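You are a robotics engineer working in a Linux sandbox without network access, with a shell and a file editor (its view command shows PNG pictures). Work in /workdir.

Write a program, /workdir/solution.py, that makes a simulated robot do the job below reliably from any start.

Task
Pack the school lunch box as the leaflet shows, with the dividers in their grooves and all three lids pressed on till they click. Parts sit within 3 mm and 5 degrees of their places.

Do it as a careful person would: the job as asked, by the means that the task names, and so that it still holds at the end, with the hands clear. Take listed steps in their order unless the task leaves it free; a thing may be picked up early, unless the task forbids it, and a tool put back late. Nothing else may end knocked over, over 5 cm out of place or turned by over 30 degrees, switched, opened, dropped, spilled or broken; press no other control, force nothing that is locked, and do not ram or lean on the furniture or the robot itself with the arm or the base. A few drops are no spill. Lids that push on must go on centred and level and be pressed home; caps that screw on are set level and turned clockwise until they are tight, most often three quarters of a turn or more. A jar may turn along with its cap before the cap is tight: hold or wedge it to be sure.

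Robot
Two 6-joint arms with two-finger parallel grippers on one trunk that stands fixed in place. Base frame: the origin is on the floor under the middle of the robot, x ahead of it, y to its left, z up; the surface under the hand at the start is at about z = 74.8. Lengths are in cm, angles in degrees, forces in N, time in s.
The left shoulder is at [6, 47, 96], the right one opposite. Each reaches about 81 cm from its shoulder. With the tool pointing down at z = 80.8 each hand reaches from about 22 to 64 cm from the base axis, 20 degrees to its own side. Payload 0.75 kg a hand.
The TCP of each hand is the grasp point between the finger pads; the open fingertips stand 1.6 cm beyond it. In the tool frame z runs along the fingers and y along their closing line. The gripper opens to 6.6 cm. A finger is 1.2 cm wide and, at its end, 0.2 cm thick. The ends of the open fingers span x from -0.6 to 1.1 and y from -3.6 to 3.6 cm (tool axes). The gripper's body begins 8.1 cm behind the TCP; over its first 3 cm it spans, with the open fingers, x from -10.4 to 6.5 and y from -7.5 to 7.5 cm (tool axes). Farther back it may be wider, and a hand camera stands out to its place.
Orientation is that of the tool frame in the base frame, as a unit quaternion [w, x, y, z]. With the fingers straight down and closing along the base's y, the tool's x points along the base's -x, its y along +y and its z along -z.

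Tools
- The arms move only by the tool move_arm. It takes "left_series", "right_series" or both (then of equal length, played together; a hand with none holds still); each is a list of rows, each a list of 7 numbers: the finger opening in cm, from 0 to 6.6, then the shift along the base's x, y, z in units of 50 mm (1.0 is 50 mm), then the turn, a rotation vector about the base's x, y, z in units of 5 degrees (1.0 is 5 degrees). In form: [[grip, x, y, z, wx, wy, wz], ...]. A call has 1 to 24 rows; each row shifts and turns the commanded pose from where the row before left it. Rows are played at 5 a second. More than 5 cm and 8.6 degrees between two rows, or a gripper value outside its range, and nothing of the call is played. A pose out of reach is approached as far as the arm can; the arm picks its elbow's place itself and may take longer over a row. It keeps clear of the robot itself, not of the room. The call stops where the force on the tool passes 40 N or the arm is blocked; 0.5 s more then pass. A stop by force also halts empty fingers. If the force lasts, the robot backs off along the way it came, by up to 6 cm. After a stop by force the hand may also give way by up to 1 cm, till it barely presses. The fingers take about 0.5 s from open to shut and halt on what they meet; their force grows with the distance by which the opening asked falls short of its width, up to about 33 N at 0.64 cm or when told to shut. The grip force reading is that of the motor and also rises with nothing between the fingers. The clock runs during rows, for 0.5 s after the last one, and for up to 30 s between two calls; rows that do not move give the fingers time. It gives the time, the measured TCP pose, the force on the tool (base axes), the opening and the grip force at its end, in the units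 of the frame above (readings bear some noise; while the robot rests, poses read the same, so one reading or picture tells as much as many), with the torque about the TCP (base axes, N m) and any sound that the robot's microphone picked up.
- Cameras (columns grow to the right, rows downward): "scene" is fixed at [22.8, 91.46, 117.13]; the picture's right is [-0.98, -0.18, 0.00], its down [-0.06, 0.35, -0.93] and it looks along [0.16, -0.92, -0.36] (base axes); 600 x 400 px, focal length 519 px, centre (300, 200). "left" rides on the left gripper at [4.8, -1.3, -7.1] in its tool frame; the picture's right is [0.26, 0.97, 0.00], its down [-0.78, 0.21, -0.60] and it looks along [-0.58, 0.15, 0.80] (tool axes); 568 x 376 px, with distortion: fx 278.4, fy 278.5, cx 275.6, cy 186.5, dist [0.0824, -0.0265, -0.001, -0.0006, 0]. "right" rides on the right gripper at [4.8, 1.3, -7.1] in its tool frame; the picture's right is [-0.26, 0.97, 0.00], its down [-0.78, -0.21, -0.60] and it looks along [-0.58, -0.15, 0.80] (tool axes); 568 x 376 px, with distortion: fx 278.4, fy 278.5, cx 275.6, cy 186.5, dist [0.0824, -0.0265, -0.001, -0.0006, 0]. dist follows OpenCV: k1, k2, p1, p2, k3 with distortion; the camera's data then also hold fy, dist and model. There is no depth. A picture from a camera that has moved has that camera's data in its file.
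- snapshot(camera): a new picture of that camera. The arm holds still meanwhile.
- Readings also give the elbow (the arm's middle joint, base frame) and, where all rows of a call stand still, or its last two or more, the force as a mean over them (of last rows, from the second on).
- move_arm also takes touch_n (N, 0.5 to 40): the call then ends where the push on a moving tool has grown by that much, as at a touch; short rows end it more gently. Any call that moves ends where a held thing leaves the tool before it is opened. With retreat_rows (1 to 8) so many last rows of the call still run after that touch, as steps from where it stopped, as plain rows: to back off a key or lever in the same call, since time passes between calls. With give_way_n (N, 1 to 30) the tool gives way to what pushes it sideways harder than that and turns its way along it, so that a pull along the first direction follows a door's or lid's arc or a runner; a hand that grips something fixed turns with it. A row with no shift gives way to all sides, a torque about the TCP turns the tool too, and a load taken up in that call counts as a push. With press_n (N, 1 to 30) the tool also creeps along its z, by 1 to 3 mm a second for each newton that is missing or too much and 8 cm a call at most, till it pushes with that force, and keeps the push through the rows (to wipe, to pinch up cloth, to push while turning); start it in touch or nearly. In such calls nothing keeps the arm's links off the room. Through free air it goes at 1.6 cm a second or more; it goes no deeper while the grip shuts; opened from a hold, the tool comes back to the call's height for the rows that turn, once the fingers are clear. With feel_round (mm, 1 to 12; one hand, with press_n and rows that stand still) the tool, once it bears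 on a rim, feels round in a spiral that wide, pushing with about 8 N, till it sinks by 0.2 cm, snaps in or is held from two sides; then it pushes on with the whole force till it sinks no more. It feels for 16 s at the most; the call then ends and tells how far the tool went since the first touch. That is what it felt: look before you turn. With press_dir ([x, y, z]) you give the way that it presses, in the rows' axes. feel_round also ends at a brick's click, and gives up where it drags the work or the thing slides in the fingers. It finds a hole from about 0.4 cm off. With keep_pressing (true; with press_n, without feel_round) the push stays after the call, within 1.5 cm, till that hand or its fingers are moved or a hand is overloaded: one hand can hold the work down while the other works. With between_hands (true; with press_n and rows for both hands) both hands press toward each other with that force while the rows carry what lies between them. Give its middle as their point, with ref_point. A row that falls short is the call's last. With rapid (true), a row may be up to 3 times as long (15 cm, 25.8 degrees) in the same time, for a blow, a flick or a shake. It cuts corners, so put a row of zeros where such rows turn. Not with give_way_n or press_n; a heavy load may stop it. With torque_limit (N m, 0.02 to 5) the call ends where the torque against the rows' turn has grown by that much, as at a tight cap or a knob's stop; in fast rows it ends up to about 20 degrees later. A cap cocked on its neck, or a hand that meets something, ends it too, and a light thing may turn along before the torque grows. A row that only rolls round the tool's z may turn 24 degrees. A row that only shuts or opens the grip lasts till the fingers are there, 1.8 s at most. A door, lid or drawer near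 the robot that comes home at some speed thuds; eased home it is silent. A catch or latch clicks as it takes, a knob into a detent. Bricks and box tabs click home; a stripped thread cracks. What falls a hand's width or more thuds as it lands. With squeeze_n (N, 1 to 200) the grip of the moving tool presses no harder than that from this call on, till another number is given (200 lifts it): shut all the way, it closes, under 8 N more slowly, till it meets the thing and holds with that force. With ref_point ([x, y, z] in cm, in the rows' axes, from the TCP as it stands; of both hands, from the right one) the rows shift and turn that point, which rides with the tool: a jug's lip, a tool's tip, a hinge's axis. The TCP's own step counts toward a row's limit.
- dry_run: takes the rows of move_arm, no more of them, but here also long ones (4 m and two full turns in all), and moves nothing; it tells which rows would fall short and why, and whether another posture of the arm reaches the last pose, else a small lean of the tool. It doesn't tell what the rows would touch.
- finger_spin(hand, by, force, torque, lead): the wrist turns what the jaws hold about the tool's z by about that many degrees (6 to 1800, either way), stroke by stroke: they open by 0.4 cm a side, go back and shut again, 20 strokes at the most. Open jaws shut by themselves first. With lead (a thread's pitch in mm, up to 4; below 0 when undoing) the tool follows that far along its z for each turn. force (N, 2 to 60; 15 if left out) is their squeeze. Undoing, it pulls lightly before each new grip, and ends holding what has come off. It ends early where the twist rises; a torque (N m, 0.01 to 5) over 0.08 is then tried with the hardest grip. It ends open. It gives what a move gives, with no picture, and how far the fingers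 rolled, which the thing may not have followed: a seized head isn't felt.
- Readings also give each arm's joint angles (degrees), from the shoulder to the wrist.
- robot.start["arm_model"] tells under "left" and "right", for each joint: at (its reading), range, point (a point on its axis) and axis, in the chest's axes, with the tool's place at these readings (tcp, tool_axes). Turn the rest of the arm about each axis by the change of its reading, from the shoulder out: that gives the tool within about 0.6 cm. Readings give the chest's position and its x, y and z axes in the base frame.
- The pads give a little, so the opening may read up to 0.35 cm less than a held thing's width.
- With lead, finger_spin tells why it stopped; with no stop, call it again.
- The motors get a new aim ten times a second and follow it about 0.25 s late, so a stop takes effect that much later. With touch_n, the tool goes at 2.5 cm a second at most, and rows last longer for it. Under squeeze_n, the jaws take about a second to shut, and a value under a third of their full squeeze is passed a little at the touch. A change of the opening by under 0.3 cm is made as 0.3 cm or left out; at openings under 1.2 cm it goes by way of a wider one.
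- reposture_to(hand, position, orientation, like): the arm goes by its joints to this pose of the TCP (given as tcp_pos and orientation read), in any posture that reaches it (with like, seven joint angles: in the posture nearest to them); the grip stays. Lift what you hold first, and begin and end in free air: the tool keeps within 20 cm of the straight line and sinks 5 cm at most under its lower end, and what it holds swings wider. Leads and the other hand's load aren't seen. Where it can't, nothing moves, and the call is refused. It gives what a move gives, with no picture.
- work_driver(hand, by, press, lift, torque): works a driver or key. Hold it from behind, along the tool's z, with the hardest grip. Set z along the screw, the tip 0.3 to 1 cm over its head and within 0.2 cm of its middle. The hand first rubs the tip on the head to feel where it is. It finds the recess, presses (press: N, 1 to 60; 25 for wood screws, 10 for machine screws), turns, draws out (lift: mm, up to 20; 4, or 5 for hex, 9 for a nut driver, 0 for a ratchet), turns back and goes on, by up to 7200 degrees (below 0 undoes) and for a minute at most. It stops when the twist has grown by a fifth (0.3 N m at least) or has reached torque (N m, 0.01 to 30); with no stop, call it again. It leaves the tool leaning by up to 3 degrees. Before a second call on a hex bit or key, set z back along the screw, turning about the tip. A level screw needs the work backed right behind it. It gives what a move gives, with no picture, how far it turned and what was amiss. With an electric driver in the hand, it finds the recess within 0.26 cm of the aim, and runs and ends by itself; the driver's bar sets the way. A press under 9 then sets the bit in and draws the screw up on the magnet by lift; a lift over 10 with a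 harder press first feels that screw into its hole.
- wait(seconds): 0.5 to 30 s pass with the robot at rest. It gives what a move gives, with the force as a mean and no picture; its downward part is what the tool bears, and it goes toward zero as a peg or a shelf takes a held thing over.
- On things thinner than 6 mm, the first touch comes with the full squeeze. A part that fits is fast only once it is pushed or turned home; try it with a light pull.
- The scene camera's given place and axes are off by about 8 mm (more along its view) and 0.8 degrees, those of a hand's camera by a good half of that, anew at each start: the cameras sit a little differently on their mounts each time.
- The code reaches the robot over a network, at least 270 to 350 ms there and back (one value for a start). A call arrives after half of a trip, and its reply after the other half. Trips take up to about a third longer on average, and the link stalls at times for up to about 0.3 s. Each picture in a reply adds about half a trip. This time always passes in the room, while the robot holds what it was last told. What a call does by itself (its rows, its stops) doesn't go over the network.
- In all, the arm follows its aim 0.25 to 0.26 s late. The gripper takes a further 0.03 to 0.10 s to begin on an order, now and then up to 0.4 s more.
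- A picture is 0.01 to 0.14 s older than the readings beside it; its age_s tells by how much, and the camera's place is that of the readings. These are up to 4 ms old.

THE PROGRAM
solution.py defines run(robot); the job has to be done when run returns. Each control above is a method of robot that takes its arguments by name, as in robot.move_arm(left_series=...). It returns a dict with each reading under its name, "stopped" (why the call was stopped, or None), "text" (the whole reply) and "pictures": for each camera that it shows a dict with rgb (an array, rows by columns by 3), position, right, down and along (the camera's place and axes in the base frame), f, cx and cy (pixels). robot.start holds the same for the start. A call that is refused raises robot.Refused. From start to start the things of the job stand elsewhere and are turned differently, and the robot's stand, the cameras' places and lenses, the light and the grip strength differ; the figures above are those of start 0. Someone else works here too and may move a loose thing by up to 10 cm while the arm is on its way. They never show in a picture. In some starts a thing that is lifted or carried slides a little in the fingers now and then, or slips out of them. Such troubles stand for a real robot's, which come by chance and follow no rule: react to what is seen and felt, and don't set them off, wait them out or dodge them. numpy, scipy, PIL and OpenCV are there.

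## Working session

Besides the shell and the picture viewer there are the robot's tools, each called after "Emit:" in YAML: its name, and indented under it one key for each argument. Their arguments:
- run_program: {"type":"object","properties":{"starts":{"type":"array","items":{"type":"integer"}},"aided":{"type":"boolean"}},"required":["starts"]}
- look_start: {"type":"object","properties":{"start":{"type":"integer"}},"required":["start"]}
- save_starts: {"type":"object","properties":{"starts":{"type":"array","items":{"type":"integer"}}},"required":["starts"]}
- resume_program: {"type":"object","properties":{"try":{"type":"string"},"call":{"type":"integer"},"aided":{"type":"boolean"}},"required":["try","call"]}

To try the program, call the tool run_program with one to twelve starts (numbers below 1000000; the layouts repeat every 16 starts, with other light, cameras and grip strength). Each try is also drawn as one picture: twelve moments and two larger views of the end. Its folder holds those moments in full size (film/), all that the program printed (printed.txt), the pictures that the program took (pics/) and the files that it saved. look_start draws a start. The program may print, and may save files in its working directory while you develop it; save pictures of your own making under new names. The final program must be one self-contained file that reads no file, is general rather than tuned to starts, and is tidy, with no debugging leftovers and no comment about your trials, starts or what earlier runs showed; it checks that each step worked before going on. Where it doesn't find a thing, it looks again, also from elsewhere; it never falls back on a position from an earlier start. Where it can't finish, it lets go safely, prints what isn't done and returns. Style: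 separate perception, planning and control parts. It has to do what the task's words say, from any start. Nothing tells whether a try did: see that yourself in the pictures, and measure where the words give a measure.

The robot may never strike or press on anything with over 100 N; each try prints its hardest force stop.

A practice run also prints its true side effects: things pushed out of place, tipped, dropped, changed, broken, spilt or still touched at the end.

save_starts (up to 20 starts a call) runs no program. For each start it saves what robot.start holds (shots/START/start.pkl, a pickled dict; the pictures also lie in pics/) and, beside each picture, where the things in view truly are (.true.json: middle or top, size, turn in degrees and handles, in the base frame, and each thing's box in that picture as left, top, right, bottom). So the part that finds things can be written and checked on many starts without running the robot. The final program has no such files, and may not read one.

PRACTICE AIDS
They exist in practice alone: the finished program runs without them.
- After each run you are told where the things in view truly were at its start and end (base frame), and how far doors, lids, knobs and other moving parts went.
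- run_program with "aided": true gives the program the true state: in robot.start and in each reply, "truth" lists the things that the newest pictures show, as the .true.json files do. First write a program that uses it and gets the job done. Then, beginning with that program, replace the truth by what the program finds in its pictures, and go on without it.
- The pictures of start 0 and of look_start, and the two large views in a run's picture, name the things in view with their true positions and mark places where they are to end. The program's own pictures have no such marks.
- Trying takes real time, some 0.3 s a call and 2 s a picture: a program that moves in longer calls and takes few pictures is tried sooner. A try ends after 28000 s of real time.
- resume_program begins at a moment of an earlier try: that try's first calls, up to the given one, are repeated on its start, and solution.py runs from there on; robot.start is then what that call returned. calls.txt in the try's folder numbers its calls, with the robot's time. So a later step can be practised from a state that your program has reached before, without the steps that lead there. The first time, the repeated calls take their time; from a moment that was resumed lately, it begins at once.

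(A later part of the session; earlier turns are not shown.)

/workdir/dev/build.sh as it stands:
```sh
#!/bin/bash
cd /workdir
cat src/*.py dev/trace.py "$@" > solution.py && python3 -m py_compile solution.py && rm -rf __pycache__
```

```bash
cd /workdir; mkdir -p backup/src_i && cp src/*.py backup/src_i/; bash dev/build.sh; cat src/j_job.py
```

```text
# =============================================================================
# The job
# =============================================================================
class Step:
    """A step of the leaflet: a kind, and its place in the box, whose x points away from the robot."""

    def __init__(self, kind, x, y, z, yaw=0, on=BOX, closed=None):
        self.kind, self.local, self.on, self.closed = kind, flat_pose(x, y, z, yaw), on, closed
        self.thing = self.aim = self.home = None
        self.done = self.stale = False
        self.tries = self.settings = self.shifts = self.presses = self.clicks = 0


def leaflet():
    on_block, on_pot = BOX_FLOOR + FREEZER_BLOCK.height, BOX_FLOOR + POT_LID_SEAT
    return [Step(LONG_DIVIDER, 0, 3.6, BOX_FLOOR), Step(LONG_DIVIDER, 0, -3.6, BOX_FLOOR, 180),
            Step(SHORT_DIVIDER, 0, 7.125, BOX_FLOOR, 90), Step(SHORT_DIVIDER, 0, -7.125, BOX_FLOOR, 90),
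            Step(FREEZER_BLOCK, 0, 0, BOX_FLOOR),
            Step(SANDWICH, 3.5, 0, on_block), Step(SANDWICH, -3.5, 0, on_block),
            Step(PURPLE_POT, 3.83, 7.13, BOX_FLOOR), Step(YELLOW_POT, -3.83, 7.13, BOX_FLOOR),
            Step(PURPLE_LID, 3.83, 7.13, on_pot, on=PURPLE_POT, closed=CLOSED_PURPLE_POT),
            Step(YELLOW_LID, -3.83, 7.13, on_pot, on=YELLOW_POT, closed=CLOSED_YELLOW_POT),
            Step(MUFFIN, 3.83, -7.13, BOX_FLOOR), Step(SATSUMA, -3.83, -7.13, BOX_FLOOR),
            Step(BOX_LID, 0, 0, BOX_LID_SEAT, 90)]


class Job:
    """Works through the leaflet. Each move is chosen by what was last seen, so that mishaps are made good."""
    MOVES = 24  # at most, for one step
    PRESSES = [(10, 15, 20, 26), (26, 33), (42,), (50,)]

    def __init__(self, robot):
        self.steps = leaflet()
        self.scene = Scene([step.kind for step in self.steps])
        self.mover = Mover(robot, self.scene)
        self.surveyor, self.handler = Surveyor(self.mover), Handler(self.mover)
        self.station = self.tray = self.origin = self.reviewed = None
        self.shunned = []

    def work(self):
        self.persist(self.survey, "the things aren't to be found")
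        for step in self.steps[:-1]:
            self.pack(step)
        self.review()
        self.pack(self.steps[-1])
        if self.jolted():
            print("The box was jolted as it was shut, so things in it may have shifted.")

    def persist(self, move, complaint):
        """Make one move after another till one tells that all is well."""
        for _ in range(self.MOVES):
            try:
                if move():
                    return
            except Trouble as trouble:
                print(f"Going on after a mishap: {trouble}.")
        raise Hopeless(complaint)

    def survey(self):
        self.surveyor.begin()
        stands = [thing.place for thing in self.scene.known() if thing.kind in DIVIDERS + (BOX_LID,)]
        if stands:
            self.tray = min(self.scene.mats, key=lambda mat: np.linalg.norm(mat.place - np.mean(stands, 0)))
        return bool(stands)

    def pack(self, step):
        step.clicks = self.handler.clicks
        self.persist(lambda: self.advance(step), f"the {step.kind.name} can't be put in its place")
        if step.kind in DIVIDERS:
            self.scene.fix(step.thing, step.local)
        sideways, _, turned, _ = self.goal(step).miss(step.thing)
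        step.done = step.kind in LIDS or sideways < 0.3 and turned < 5
        if step.closed:
            pot_step = self.step_of(step.on)
            pot_step.thing.kind, step.thing.sightings = step.closed, 0
            self.check_again(pot_step)

    def check_again(self, step):
        """Look anew at a packed thing, which later work may have nudged, and put it right."""
        step.stale, step.shifts = True, 0
        self.scene.belief.doubt(step.thing, [0.15, 0.15, 0, 0, 0, 1.0 * bool(step.kind.period)])
        self.pack(step)

    def review(self):
        """Before the box is shut, check all that stands loose in it."""
        for step in self.steps:
            if step.on is BOX and step.kind not in DIVIDERS + (FREEZER_BLOCK, BOX_LID):
                self.check_again(step)
        self.reviewed = self.scene.box.pose

    def jolted(self):
        return gap(self.scene.box.pose, self.reviewed)[0] > 1.2

    def uncover(self, step):
        """Make a move toward another review: put the lid down, take it off the box, or look."""
        lid, step.tries = step.thing, 0
        if self.scene.holder(lid):
            return
        if not overlap(footprint(BOX_LID, lid.pose), footprint(BOX, self.scene.box.pose)):
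            self.review()
            return
        grasp = step.home and plan_grasp(self.scene, lid, lid.pose, step.home.pose)
        if not grasp:
            raise Stuck("the box can't be uncovered")
        self.move_to(lid, step.home.pose, grasp)

    def step_of(self, kind):
        return next(step for step in self.steps if step.kind is kind)

    def goal(self, step):
        if step.on is BOX:
            return Goal(self.scene.box, step.local)
        return Goal(self.step_of(step.on).thing, pose(Z * POT_LID_SEAT))

    def free_things(self, kind):
        taken = [step.thing for step in self.steps]
        return [thing for thing in self.scene.parts if thing.kind is kind and thing not in taken]

    def advance(self, step):
        """Make the next move of a step; True once nothing is left to do."""
        if step.kind in LIDS and self.handler.clicks > step.clicks and not self.scene.holder(step.thing):
            return True
        self.free_hands(step)
        self.find_missing(step)
        if not self.settle_box(step):
            return False
        step.thing = step.thing or self.choose(step)
        thing, goal, held = step.thing, self.goal(step), self.scene.holder(step.thing)
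        sideways, height, turned, _ = goal.miss(thing)
        if step.stale:
            step.stale = False
            self.handler.inspect(thing)
        elif thing.kind is BOX_LID and self.jolted():
            self.uncover(step)
        elif not held and thing.parent is not goal.base and sideways < 1.3 and height < 1:
            self.scene.belief.attach(thing, goal.base)
            step.stale = True
        elif held or not goal.seats(thing, 0.8 + 0.2 * max(step.settings, 1)):
            self.bring(step)
        elif thing.kind in LIDS:
            self.close(step)
        elif thing.kind not in DIVIDERS and (sideways > 0.15 + 0.015 * step.shifts or turned > 3.5) and step.shifts < 5:
            self.correct(step)
        else:
            return True
        return False

    def carrying_cost(self, step, box_pose):
        """What it costs the hand that holds a step's thing to take it to its place in a box at some pose."""
        place = box_pose @ inverse(self.scene.box.pose) @ step.aim.pose
        stops = [place] + ([place @ step.aim.entry] if step.kind in DIVIDERS else [])
        return max(posture_cost(self.scene.holder(step.thing).side, stop @ inverse(step.thing.local), 2) for stop in stops)

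    def on_its_way(self, step):
        """Whether a step's thing is held so that the hand can take it to its place."""
        return step.tries and self.scene.holder(step.thing) and self.carrying_cost(step, self.scene.box.pose) < np.inf

    def free_hands(self, step):
        """Put back what is held and isn't worth another try. A divider, which doesn't stand by itself, is kept."""
        for arm in self.mover.arms.values():
            if arm.hand.held and arm.hand.held.kind not in DIVIDERS and not self.on_its_way(step):
                self.put_back(arm)

    def find_missing(self, step):
        """Look for whatever has gone from its place. For what this step needs, doubt at last all that lies outside the box."""
        scene = self.scene
        for thing in [thing for thing in scene.things if thing.doubtful]:
            self.surveyor.look_for([thing], thing.place)
        for things in ([scene.box], [self.goal(step).base], [step.thing] if step.thing else self.free_things(step.kind)):
            loose = [part for part in scene.parts if not part.parent and part.kind not in DIVIDERS]
            for sought in (things, things + loose, things):
                if not any(thing.sightings for thing in things):
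                    self.surveyor.look_for(list(dict.fromkeys(sought)))
            if not any(thing.sightings for thing in things):
                raise Hopeless(f"the {things[0].kind.name} isn't to be seen")

    def settle_box(self, step):
        """Bring the box to where both arms reach well, or the one that holds a divider; True once it stands there."""
        scene, box = self.scene, self.scene.box
        if self.on_its_way(step):
            return True
        if len(scene.free_sides()) < 2:
            self.station = plan_station(scene, lambda poses: [min(self.carrying_cost(step, at), 100) for at in poses],
                                        self.shunned)
        elif self.station is None or gap(box.pose, self.station)[0] > 2.5:
            tasks = [(task.kind, [thing.pose for thing in [task.thing] + self.free_things(task.kind)
                                  if thing and thing.sightings], task.local) for task in self.steps if not task.done]
            self.station = plan_station(scene, functools.partial(task_costs, scene, [task for task in tasks if task[1]]),
                                        self.shunned)
        else:
            return True
        if gap(box.pose, self.station)[0] < 0.1:
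            return True
        try:
            if self.clear(lane(box, self.station)):
                self.handler.drag(self.station)
        except Stuck:
            self.shunned, self.station = self.shunned + [self.station], None
            raise
        return False

    def choose(self, step):
        def cost(thing):
            grasp = plan_grasp(self.scene, thing, thing.pose, self.goal(step).pose)
            return grasp.cost if grasp else 100 + transfer_costs(thing.kind, thing.pose, self.goal(step).pose)[0]
        things = [thing for thing in self.free_things(step.kind) if thing.sightings]
        return min(things, key=cost) if len(things) > 1 else things[0]

    def keep_free(self):
        """The areas where nothing is to be set down."""
        return [footprint(MAT, self.tray.pose), lane(self.scene.box, self.station)]

    def move_to(self, thing, spot, grasp):
        self.origin = Goal(None, thing.pose @ grasp.first_turn)
        if self.handler.take(thing, grasp):
            self.handler.set_down(self.mover.arms[grasp.side], Goal(None, spot @ grasp.last_turn), 2.0)

    def put_back(self, arm):
        self.handler.set_down(arm, self.origin, 2.0)

    def clear(self, area, sparing=None):
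        """Set aside one of the things in an area; True if there is none."""
        things = [thing for thing in in_the_way(self.scene, area) if thing is not sparing]
        plans = [(plan_rest(self.scene, thing, self.station @ self.step_of(thing.kind).local, self.keep_free() + [area],
                            gone=[self.scene.box, *self.scene.packed()], no_way_on=2.5 * EXTRA_MOVE), thing)
                 for thing in things]
        if plans:
            (_, spot, grasp), thing = min(plans, key=lambda plan: plan[0][0])
            if grasp is None:
                raise Stuck(f"the {thing.kind.name} is in the way and can't be set aside")
            self.move_to(thing, spot, grasp)
        return not plans

    def bring(self, step):
        """Take a step's thing to its place, or make a move that gets it within reach."""
        thing, goal, scene = step.thing, self.goal(step), self.scene
        if not scene.holder(thing):
            step.tries = 0
            grasp = plan_grasp(scene, thing, thing.pose, goal.pose)
            if thing.kind not in DIVIDERS and self.prepare(thing, goal, grasp):
                return
            if grasp is None:
                self.shunned, self.station = self.shunned + [scene.box.pose], None
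                raise Trouble(f"the {thing.kind.name} can't be reached")
            self.origin, step.aim = Goal(thing.parent, thing.local @ grasp.first_turn), goal.turned(grasp.last_turn)
            step.home = step.home or Goal(None, thing.pose)
            if thing.kind in DIVIDERS:
                step.aim = Slot(scene.box, step.aim.local, thing.kind)
            elif thing.kind is BOX_LID:
                step.aim = Rim(scene.box, step.aim.local, grasp.side)
            if not self.handler.take(thing, grasp):
                return
            step.tries = self.MOVES if thing.kind in DIVIDERS else 3
        arm = self.mover.arms[scene.holder(thing).side]
        step.settings, step.shifts, step.tries = step.settings + 1, 0, max(step.tries - 1, 0)
        if thing.kind in DIVIDERS:
            self.handler.slot_in(arm, step.aim)
        elif thing.kind is BOX_LID:
            self.handler.cover(arm, step.aim)
        else:
            over = 1.3 if thing.kind in LIDS else BOX.height + 0.6 - step.local[2, 3]
            self.handler.set_down(arm, step.aim, over)
        self.handler.inspect(thing)

    def prepare(self, thing, goal, grasp):
        """Where a grasp is poor or there is none, make a move that allows a better one; False if none does."""
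        scene, cost = self.scene, grasp.cost if grasp else np.inf
        if cost < 9:
            return False
        relayed, spot, first = plan_rest(scene, thing, goal.pose, self.keep_free())
        if relayed < NO_WAY_ON and relayed + EXTRA_MOVE + fall_cost(2.3) * (thing.kind is FREEZER_BLOCK) < cost:
            self.move_to(thing, spot, first)
            return True
        return grasp is None and self.unblock(thing, goal)

    def unblock(self, thing, goal):
        """Make a move for a thing that can't be gripped, or can't be handed on; False if there is none."""
        scene = self.scene
        if plan_grasp(scene, thing, thing.pose, thing.pose):
            loose = [part for part in scene.known() if part.kind not in DIVIDERS + (BOX, BOX_LID) and not part.parent]
            relayed, spot, _ = plan_rest(scene, thing, goal.pose, self.keep_free(), loose)
            areas = [footprint(thing.kind, spot, margin=margin) for margin in (2.5, 5)] if relayed < NO_WAY_ON else []
        elif thing.kind is FREEZER_BLOCK and handling_costs(thing.kind, thing.pose)[0] > 12:
            point, shift = plan_draw(thing)
            if self.clear(footprint(thing.kind, thing.pose, shifted(thing.pose, shift), margin=2.0), thing):
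                self.handler.slide(thing, point, Goal(None, shifted(thing.pose @ pose(point), shift)), 1.5)
            return True
        else:
            areas = []
        areas += [footprint(thing.kind, thing.pose, margin=margin) for margin in (3, 7)]
        return not all(self.clear(area, thing) for area in areas)

    def correct(self, step):
        """Shift a thing that stands in its compartment, but not close enough to its place."""
        thing, goal = step.thing, self.goal(step).nearest(step.thing)
        step.shifts, step.tries = step.shifts + 1, 0
        if thing.kind is FREEZER_BLOCK:
            self.handler.slide(thing, Z * thing.kind.height, goal, 0.09)
            return
        grasp = plan_shift(self.scene, thing, goal.pose)
        if grasp:
            self.origin = goal.turned(grasp.last_turn)
            self.handler.shift(thing, grasp, self.origin)

    def close(self, step):
        """Press a lid that lies on centred and level. If it won't click, set it on anew."""
        if step.presses == len(self.PRESSES):
            step.presses = 0
            self.bring(step)
            return
        step.presses += 1
        self.handler.press(step.thing, self.PRESSES[step.presses - 1])
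        self.handler.inspect(step.thing)

    def stand_back(self):
        """Set down whatever is held, and take both hands away."""
        for arm in self.mover.arms.values():
            for move in [self.put_back] * bool(arm.hand.held) + [self.mover.park]:
                try:
                    move(arm)
                except (Trouble, self.mover.robot.Refused) as trouble:
                    print(f"While standing back, {trouble}.")


def run(robot):
    job = Job(robot)
    try:
        job.work()
    except (Hopeless, robot.Refused) as trouble:
        print(f"Giving up: {trouble}.")
    job.stand_back()
    left = [step.kind.name for step in job.steps if not step.done]
    print("Not done: " + ", ".join(left) + "." if left else "The lunch box is packed and closed.")
```

```bash
cd /workdir; cat src/i_skills.py
```

```text
# =============================================================================
# Control: looking, taking, setting down and pressing
# =============================================================================
class Trouble(Exception):
    """A step didn't work out."""


class Stuck(Trouble):
    """There is no plan for a move."""


class Hopeless(Exception):
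    """The job can't be finished."""


def other(side):
    return SIDES[1 - SIDES.index(side)]


class Mover:
    """Moves the two arms about without touching anything, and takes their pictures."""

    def __init__(self, robot, scene):
        self.robot, self.scene = robot, scene
        self.arms = {side: Arm(robot, hand) for side, hand in scene.hands.items()}

    def check(self, arm, stopped):
        if stopped and "left the tool" in stopped and arm.hand.held:
            self.miss_load(arm)
        if stopped:
            raise Trouble(f"the {arm.side} arm was stopped ({stopped})")

    def miss_load(self, arm):
        """The held thing is gone: it will have to be looked for."""
        thing, arm.hand.held = arm.hand.held, None
        self.scene.belief.attach(thing, None)
        thing.lose()
        raise Trouble(f"the {thing.kind.name} slipped out of the fingers")

    def go(self, arm, tool, pace=1.0):
        self.check(arm, arm.go(tool, pace))

    def arrive(self, arm, tool, pace, free=True, tolerance=0.12):
        """Go to a pose, and again while the readings tell that the soft joints fell short of it."""
        for _ in range(4):
            self.check(arm, arm.go(tool, pace, free=free))
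            miss = (arm.pose - tool)[:3, 3]
            if np.linalg.norm(miss[:2]) < tolerance and abs(miss[2]) < (0.2 if free else 0.4):
                return
        if free and np.linalg.norm(miss) > 0.6:
            raise Trouble(f"the {arm.side} hand doesn't get to its aim")

    def cruising_height(self, arm, tool):
        """The TCP's height at which the hand and its load pass over everything."""
        tops = [apply(thing.pose, thing.kind.wire)[:, 2].max() for thing in self.scene.known()
                if not self.scene.holder(thing)]
        points = np.vstack([solid.corners for solid in gripper(OPEN)])
        if arm.hand.held:
            points = np.vstack([points, apply(arm.hand.held.local, arm.hand.held.kind.wire)])
        return max(tops + [TABLE + 6.2]) + 1.8 - (points @ tool[2, :3]).min()

    def rise(self, arm, height=0.0):
        height = max(height, self.cruising_height(arm, arm.pose))
        stopped = arm.pose[2, 3] < height - 0.5 and arm.go(shifted(arm.pose, Z * (height - arm.pose[2, 3])), 1.5)
        if arm.adrift and arm.pose[2, 3] > height - 3:
            arm.anchor()
        self.check(arm, stopped)

    def make_ready(self, arm):
        """Lift a hand clear and, if it is empty, open it so that its camera sees well."""
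        self.rise(arm)
        if not arm.hand.held and arm.grip < OPEN:
            arm.set_grip(OPEN, squeeze_n=200)

    def travel(self, arm, tool):
        """Go up, over and down to a pose; the other arm makes way if it has to."""
        height = max(self.cruising_height(arm, arm.pose), self.cruising_height(arm, tool))
        self.rise(arm, height)
        over = shifted(tool, Z * max(0, height - tool[2, 3]))
        idle = self.arms[other(arm.side)]
        if not self.keeps_off(arm, (self.route(arm, over) or []) + [tool]):
            self.park(idle)
        self.fly(arm, over)
        if over[2, 3] > tool[2, 3]:
            self.go(arm, tool, 1.5)

    def keeps_off(self, arm, path):
        idle = self.arms[other(arm.side)]
        return all(arms_apart(arm.side, step, idle.side, idle.pose) for step in path[::-2])

    def route(self, arm, goal):
        """A free way to a pose: the direct one, a curved one, one that draws the hand in first or a higher one; or None."""
        obstacles, home = Obstacles(self.scene), SHOULDERS[arm.side] + (32, -8 * np.sign(SHOULDERS[arm.side][1]), 0)
        for (share, lift), bulge in itertools.product([(0, 0), (0.25, 0), (0.5, 0), (0.25, 6), (0.6, 8), (1, 10)], (0, 9)):
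            ends = [shifted(end, share * (home - end[:3, 3]) * [1, 1, 0] + Z * lift) for end in (arm.pose, goal)]
            middle = sweep(arm.side, *ends, bulge)
            if middle and all(obstacles.clearance(step, OPEN) > 0.3 for step in middle[1:-1:2]):
                path = line(arm.pose, ends[0])[:-1] + middle + line(ends[1], goal)[1:]
                if np.abs(np.diff([joints_for(arm.side, step) for step in path], axis=0)).max() < 60:
                    return path
        return None

    def fly(self, arm, goal):
        path = self.route(arm, goal)
        if path is None:
            raise Trouble(f"the {arm.side} arm has no free way")
        self.check(arm, arm.follow(path, 2.5 if arm.hand.held else 3.5))

    def park(self, arm):
        home = plan_park(arm.hand)
        if gap(arm.pose, home)[0] > 2:
            self.rise(arm)
            self.fly(arm, home)

    def view(self, arm):
        picture = Picture(self.robot.snapshot(camera=arm.side)["pictures"][arm.side], arm.hand.warmth)
        arm.read_camera(picture)
        self.scene.belief.doubt(arm.hand.flex, [0.03, 0.03, 0.03, 0.06, 0.06, 0.06])
        return View(self.scene, picture, arm.hand.camera)

    def view_from(self, arm, tool):
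        """The view from a pose, or None if the arm can't get there."""
        if (posture_cost(arm.side, tool, 0) > 4 or tool[2, 3] < self.cruising_height(arm, tool) + 1
                or Obstacles(self.scene).clearance(tool, OPEN) < 1):
            return None
        self.make_ready(arm)
        if self.route(arm, tool) is None:
            return None
        self.travel(arm, tool)
        return self.view(arm)


class Surveyor:
    """Finds the things, and how the arms' readings are off."""
    ROUND_THE_BOX = [(34, 5, 10), (26, 37, 5), (26, -38, 10), (30, -13, -10), (24, 0, 25), (32, 42, 22),
                     (27, 17, -5), (30, -53, 20), (33, -23, 25), (34, 0, 25), (30, 17, 28), (38, 0, 25),
                     (37, 20, 30), (37, -20, 30), (43, 0, 22), (43, 30, 25), (43, -30, 25)]

    def __init__(self, mover):
        self.mover, self.scene = mover, mover.scene
        self.middle = None

    def begin(self):
        for arm in self.mover.arms.values():
            self.mover.park(arm)
        first = self.find_box()
        for side in (first, other(first)):
            self.calibrate(self.mover.arms[side])
        self.middle = self.scene.box.place
        table_map, views, kept = TableMap(), self.views(self.scene.parts), []
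        for view, target in views:
            table_map.add(view)
            kept.append((view, target))
            if len(kept) > 5 and self.scene.settle_mats(table_map):
                census = Census(self.scene, self.scene.parts)
                return any(census.add(*entry) for entry in itertools.chain(kept, views))
        raise Trouble("the board and the tray aren't to be seen")

    def find_box(self):
        box = self.scene.box
        box.sightings = 0
        for (x, y), swing, side in itertools.product([(46, 0), (46, 20), (46, -20), (58, 0), (34, 0)], (0, 35), SIDES):
            arm = self.mover.arms[side]
            view = self.mover.view_from(arm, viewpoint(arm.hand, np.array([x, y, TABLE]), 42, swing, 12, 150))
            if view and self.scene.search(view, box, np.array([x, y]), 35):
                return side
        raise Trouble("the box isn't to be seen")

    def calibrate(self, arm):
        """Pictures of the box from several sides tell the camera's colour cast, and where it and the fingers truly are."""
        pictures, warmths, located = [], [], False
        for distance, swing, lean in self.ROUND_THE_BOX:
            view = self.mover.view_from(arm, viewpoint(arm.hand, self.scene.box.place + Z, distance, swing, lean))
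            if view:
                if self.scene.follow(view, self.scene.box):
                    warmths.append(view.warmth())
                    arm.hand.warmth = np.median(warmths)
                pictures.append(view.picture)
                located = located or (len(pictures) > 3 and self.scene.locate_fingers(arm.hand, pictures))
            if len(warmths) > 4 and located:
                return
        if len(warmths) < 2:
            raise Trouble(f"the {arm.side} hand can't be calibrated on the box")

    def views(self, sought, near=None):
        """Frozen views of the table from one place after another, and what each is aimed at."""
        for side, tool, target in plan_views(self.scene, self.middle, near):
            view = self.mover.view_from(self.mover.arms[side], tool)
            if view:
                for thing in [thing for thing in self.scene.tracked() if thing not in sought]:
                    self.scene.track(view, thing)
                yield view.frozen(), target

    def look_for(self, things, near=None):
        """Look till the places of some things are certain, or there is nowhere else to look from."""
        census = Census(self.scene, things)
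        any(census.add(*entry) for entry in self.views(things, near))


class Handler:
    """Takes things, sets them down, drags and presses them."""
    CLOSE_BY = [(24, 0, 0), (26, 0, 12), (30, 0, 20), (36, 0, 25), (42, 0, 25)]

    def __init__(self, mover):
        self.mover, self.scene, self.arms = mover, mover.scene, mover.arms

    @property
    def clicks(self):
        return sum(arm.clicks for arm in self.arms.values())

    def look(self, arm, thing, afresh=False):
        """Track the box, a thing and its neighbours; whether the thing showed, or None if the picture can't tell."""
        view, scene = self.mover.view(arm), self.scene
        near = [part for part in scene.tracked() if np.linalg.norm(part.place - thing.place) < part.kind.radius + 11]
        seen = {part: scene.follow(view, part) for part in dict.fromkeys([scene.box, thing, *near])}
        if afresh and scene.reconsider(view, thing):
            return True
        return seen[thing]

    def inspect(self, thing):
        """Look at a thing from above with the free hands, and from more sides if that leaves doubt."""
        verdicts = []
        for arm in self.arms.values():
            self.mover.make_ready(arm)
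            if arm.hand.held:
                self.mover.park(arm)
        for turned, side in itertools.product((0, 45, -45), self.scene.free_sides()):
            arm = self.arms[side]
            tools = [viewpoint(arm.hand, thing.middle, distance, swing + turned, lean, 150)
                     for distance, swing, lean in self.CLOSE_BY]
            tool = next((tool for tool in tools if posture_cost(arm.side, tool, 0) < 3), None)
            if tool is not None:
                self.mover.travel(arm, tool)
                verdicts.append(self.look(arm, thing))
            if abs(verdicts.count(True) - verdicts.count(False)) > 1:
                break
        if verdicts.count(True) <= verdicts.count(False):
            self.lose(thing)

    def lose(self, thing):
        thing.lose()
        raise Trouble(f"the {thing.kind.name} isn't where it should be")

    def post(self, arm, points):
        """Bring the idle hand to where it can watch, unless it sees well enough already."""
        idle = self.arms[other(arm.side)]
        tool = plan_post(self.scene, idle.hand, arm.hand, points)
        if tool is None:
            self.mover.park(idle)
            return None
        distance, angle = gap(idle.pose, tool)
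        if distance > 1.5 or angle > 5:
            self.mover.rise(idle)
            if not self.mover.keeps_off(idle, self.mover.route(idle, tool) or []):
                self.mover.park(idle)
            self.mover.fly(idle, tool)
        return idle

    def close_in(self, thing, grasp):
        """Bring the open fingers round a thing, looking twice on the way; False if the grasp no longer fits."""
        arm, planned, verdicts = self.arms[grasp.side], grasp.tool_on(thing), []
        thing.grips_tried.append(planned)
        self.mover.rise(arm)
        arm.set_grip(grasp.opening, squeeze_n=200)
        self.mover.travel(arm, shifted(planned, Z * RISE))
        for height in (thing.kind.height + 1.2 - apply(grasp.hold, FINGERTIP)[2], 0):
            verdicts.append(self.look(arm, thing, afresh=not verdicts and thing.kind is LONG_DIVIDER and not thing.parent))
            if verdicts[-1] is False or verdicts == [None, None]:
                self.lose(thing)
            tool = grasp.tool_on(thing)
            distance, angle = gap(tool, planned)
            if distance > 1.5 or angle > 10 or Obstacles(self.scene, [thing]).clearance(tool, grasp.opening) < -0.2:
                return False
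            self.mover.arrive(arm, shifted(tool, thing.pose[:3, 2] * height), 1.0)
        return True

    def shut(self, arm, thing, grasp):
        grip = GRIPS[thing.kind]
        arm.set_grip(0, 9 if grip.squeeze < 20 else 4, squeeze_n=grip.squeeze)
        if not max(grip.width - 0.7 - 0.6 * grip.spare, 0.08) < arm.hand.opening < grip.width + 0.45:
            arm.set_grip(grasp.opening, 4)
            self.lose(thing)

    def take(self, thing, grasp, lift=2.0):
        """Grip a thing and lift it; False if that has to be planned anew."""
        arm = self.arms[grasp.side]
        if not self.close_in(thing, grasp):
            return False
        self.shut(arm, thing, grasp)
        off = step_of(grasp.hold @ inverse(arm.pose) @ thing.pose @ grasp.first_turn) * [1, 0, 1, 0, 1, 0]
        askew = abs(grasp.hold[2, 1])
        if thing.kind in LIDS and thing.parent:
            self.scene.belief.doubt(thing.parent, [0.3, 0.3, 0, 0, 0, 0])
        self.scene.belief.reset(thing, arm.hand.tool, inverse(grasp.hold) @ nudge(off),
                                [0.12, 0.05 + 1.5 * askew, 0.12, 0.6 + 40 * askew, 1.5, 0.6])
        arm.hand.held = thing
        self.mover.go(arm, shifted(arm.pose, Z * lift), 0.7)
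        self.check_hold(arm)
        if lift > 1:
            self.look(arm, thing)
        return True

    def check_hold(self, arm):
        """The opening tells whether the held thing is still there."""
        if arm.hand.opening < max(GRIPS[arm.hand.held.kind].width - 2, 0.05):
            self.mover.miss_load(arm)

    def watch(self, arm, watcher):
        self.check_hold(arm)
        for viewer in filter(None, (arm, watcher)):
            self.look(viewer, arm.hand.held)

    def servo(self, arm, goal, offset, tolerance, watcher):
        """Bring the held thing to a pose in a goal's frame, by what both cameras show."""
        thing = arm.hand.held
        lever = DEG * thing.kind.radius * (1 if thing.kind.period else 0.5)
        for attempt in range(7):
            self.watch(arm, watcher)
            miss = step_of(inverse(goal.pose @ offset) @ thing.pose)
            if max(np.abs(miss[:2]).max(), abs(miss[2]) / 3, np.abs(miss[3:]).max() * lever) < tolerance * 1.15 ** attempt:
                return
            if np.linalg.norm(miss[:2]) > 1.5:
                break
            self.mover.go(arm, goal.pose @ offset @ inverse(thing.local), 0.5)
        raise Trouble(f"the {thing.kind.name} can't be lined up with its place")

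    def carry(self, arm, goal, offset):
        """Take the held thing to a pose in a goal's frame, where the other hand can watch it."""
        thing, box = arm.hand.held, self.scene.box
        for attempt in range(4):
            tool = goal.pose @ offset @ inverse(thing.local)
            if not within_reach(arm.side, tool):
                break
            self.mover.travel(arm, shifted(tool, Z * max(self.mover.cruising_height(arm, tool) - tool[2, 3], 0)))
            sights = [apply(goal.pose @ offset, thing.kind.wire)] + [apply(box.pose, BOX.wire)] * (thing.kind is BOX_LID)
            watcher = goal.base and self.post(arm, np.vstack(sights)[::10])
            sightings = box.sightings
            self.watch(arm, watcher)
            tool = goal.pose @ offset @ inverse(thing.local)
            if goal.base and box.sightings == sightings and not attempt:
                self.inspect(box)
            elif np.linalg.norm((tool - arm.pose)[:2, 3]) < 1.5:
                self.mover.go(arm, tool)
                return watcher
        raise Trouble(f"the {thing.kind.name} can't be brought to its place")

    def let_go(self, arm, goal, fall):
        """Open the fingers a little and draw them up; the thing is then believed at its goal's height."""
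        thing, grip = arm.hand.held, GRIPS[arm.hand.held.kind]
        off = step_of(inverse(goal.pose) @ thing.pose) * [1, 1, 0, 0, 0, 1]
        arm.set_grip(min(grip.release, arm.hand.opening + 1.3), 5)
        arm.hand.held = None
        slack = 0.14 + 0.1 * fall
        self.scene.belief.reset(thing, goal.base, goal.local @ nudge(off), [slack, slack, 0.06, 0.7, 0.7, 1 + fall])
        if thing.kind in LIDS and goal.base:
            self.unsettle(thing)
        self.mover.go(arm, shifted(arm.pose, Z * 3.0), 0.7)
        self.mover.rise(arm)

    def unsettle(self, lid):
        """A lid that was let go or pressed may ride on its rim, and may have pushed what it lies on."""
        tilt = 14 / lid.kind.radius
        self.scene.belief.doubt(lid, [0.1, 0.1, 0.17, tilt, tilt, 0])
        self.scene.belief.doubt(lid.parent, [0.15, 0.15, 0, 0, 0, 0])

    def set_down(self, arm, goal, over):
        """Lower the held thing from a height over its goal as far as the fingers fit, and let go."""
        thing, grip = arm.hand.held, GRIPS[arm.hand.held.kind]
        watcher = self.carry(arm, goal, pose(Z * over))
        if goal.base:
            self.servo(arm, goal, pose(Z * over), 0.1 if thing.kind in LIDS else 0.15, watcher)
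        fall = min(Obstacles(self.scene).drop(goal.pose @ inverse(thing.local), grip.release), over)
        if goal.base and fall + 0.6 < over and thing.kind not in LIDS:
            self.mover.go(arm, goal.pose @ pose(Z * (fall + 0.5)) @ inverse(thing.local), 0.7)
            self.servo(arm, goal, pose(Z * (fall + 0.5)), 0.1, watcher)
        self.mover.arrive(arm, goal.pose @ pose(Z * (fall + 0.05)) @ inverse(thing.local), 0.4, free=False)
        self.let_go(arm, goal, fall)

    def shift(self, thing, grasp, goal):
        """Put right a thing that stands a little off its goal. The joints' readings are fine enough for so short a way."""
        if self.take(thing, grasp, 0.15):
            arm = self.arms[grasp.side]
            self.mover.arrive(arm, goal.pose @ pose(Z * 0.1) @ inverse(thing.local), 0.4, free=False, tolerance=0.06)
            self.let_go(arm, goal, 0)
            self.inspect(thing)

    def ease_in(self, arm, goal, steps, push):
        """Lower the held thing corner first and level it, by some steps of its goal's way; they push the box a little."""
        thing, box = arm.hand.held, self.scene.box
        watcher = self.carry(arm, goal, goal.entry)
        self.servo(arm, goal, goal.entry, 0.1, watcher)
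        tools = [goal.pose @ goal.tipped(*step) @ inverse(thing.local) for step in steps]
        self.mover.go(arm, tools[0], 0.4)
        self.mover.check(arm, arm.follow([arm.pose] + tools[1:], 0.15, False))
        box.local = shifted(box.local, goal.pose[:3, :3] @ goal.outward * push)
        self.scene.belief.doubt(box, [0.2, 0.2, 0, 0, 0, 0.7])
        return watcher

    def cover(self, arm, rim):
        """Put the lid on the box. Whether it went over the rim all round shows once it lies free."""
        self.ease_in(arm, rim, [(1.2, 0.3, 0.55), (1.2, 0.05, 0.75), (1.2, -0.25, 0.95), (0.6, -0.3, 0.95), (0, -0.3, 0.9),
                                (0, -0.15, 0.8)], -0.15)
        self.let_go(arm, rim, 0)

    def slot_in(self, arm, slot):
        """Put a divider in its grooves. If it goes in beside them, the next try aims the other way."""
        thing = arm.hand.held
        watcher = self.ease_in(arm, slot, [(0.65, -0.15, 0.7), (0.65, 0.25, 0.7), (0.33, 0.33, 0.75), (0, 0.38, 0.9),
                                           (0, 0.33, 1.6)], 0.3)
        self.scene.belief.doubt(thing, [0.05, 0, 0.05, 0, 1.0, 0])
        self.watch(arm, watcher)
        _, asides, heights = slot.ends(thing).T
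        if np.ptp(heights) > 0.6 or heights.mean() > slot.RIM - 1.0 or np.abs(asides).max() > 0.42:
            slot.aside = np.clip(slot.aside - np.clip(0.4 * asides.mean(), -0.15, 0.15), -0.35, 0.35)
            raise Trouble(f"the {thing.kind.name} missed its grooves")
        self.mover.check(arm, arm.go(shifted(arm.pose, Z * (0.1 - heights.mean())), 0.5, free=False))
        self.let_go(arm, slot, 0)

    def drag(self, goal):
        """Slide the box to a goal by one of its walls."""
        box, grasp = self.scene.box, plan_drag(self.scene, goal)
        if grasp is None:
            raise Stuck("the box can't be gripped")
        if not self.close_in(box, grasp):
            return
        arm = self.arms[grasp.side]
        self.shut(arm, box, grasp)
        on_hand = inverse(arm.pose) @ box.pose
        stopped = arm.go(goal @ inverse(on_hand), 0.8, free=False)
        reached = arm.pose @ on_hand
        self.scene.belief.reset(box, None, flat_pose(*reached[:2, 3], TABLE, yaw_of(reached)), Scene.FLAT * [1, 1, 1, 1, 1, 0.6])
        arm.set_grip(grasp.opening, 4)
        self.mover.check(arm, stopped)
        self.inspect(box)

    def touch(self, thing, point):
        """Set the shut fingers of the better arm on a point of a thing's top."""
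        plan = plan_touch(self.scene, apply(thing.pose, point), [thing])
        if plan is None:
            raise Trouble(f"the {thing.kind.name} can't be reached with a fingertip")
        arm, on_thing = self.arms[plan[0]], inverse(thing.pose) @ plan[1]
        self.mover.rise(arm)
        arm.set_grip(0, squeeze_n=200)
        self.mover.travel(arm, shifted(plan[1], Z * 1.5))
        if self.look(arm, thing) is False or gap(thing.pose @ on_thing, plan[1])[0] > 1.5:
            self.lose(thing)
        self.mover.arrive(arm, shifted(thing.pose @ on_thing, Z * 0.4), 0.5)
        self.mover.check(arm, arm.go(shifted(thing.pose @ on_thing, Z * -0.15), 0.3, free=False))
        return arm

    def withdraw(self, arm):
        self.mover.go(arm, shifted(arm.pose, Z * 2.0), 0.7)
        self.mover.make_ready(arm)

    def press(self, lid, forces):
        """Press on the middle of a lid, harder each time, till it clicks."""
        arm, clicks = self.touch(lid, Z * lid.kind.height), self.clicks
        for force in forces:
            if arm.push(force) or self.clicks > clicks:
                break
        self.unsettle(lid)
        self.withdraw(arm)

    def slide(self, thing, point, goal, tolerance):
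        """Slide a flat thing along under a fingertip on a point of it, till that point is seen over a goal."""
        arm = self.touch(thing, point)
        start = apply(thing.pose, point)
        tip, way = apply(inverse(arm.pose), start), np.linalg.norm(goal.pose[:3, 3] - start)
        tool, stopped = shifted(arm.pose, Z * -(0.25 + 0.08 * way)), None
        for _ in range(6):
            at, before = apply(thing.pose, point), arm.pose
            shift = (goal.pose[:3, 3] - at) * [1, 1, 0]
            if stopped or np.linalg.norm(shift) < tolerance or np.linalg.norm((apply(before, tip) - at)[:2]) > 1.5:
                break
            shift *= min(4 / np.linalg.norm(shift), 1)
            stopped = arm.follow(line(tool, shifted(tool, shift)), 0.6, False)
            tool, moved = shifted(tool, shift), (arm.pose - before)[:3, 3] * [1, 1, 0]
            thing.local = shifted(thing.local, moved @ (thing.parent.pose[:3, :3] if thing.parent else np.eye(3)))
            self.scene.belief.doubt(thing, Scene.FLAT * [1, 1, 0, 0, 0, 1] * min(0.3 + np.linalg.norm(shift) / 3, 2))
            self.look(arm, thing)
        self.scene.belief.doubt(thing, [0.2, 0.2, 0, 0, 0, 1])
        self.withdraw(arm)
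        self.mover.check(arm, stopped)
        self.inspect(thing)
```

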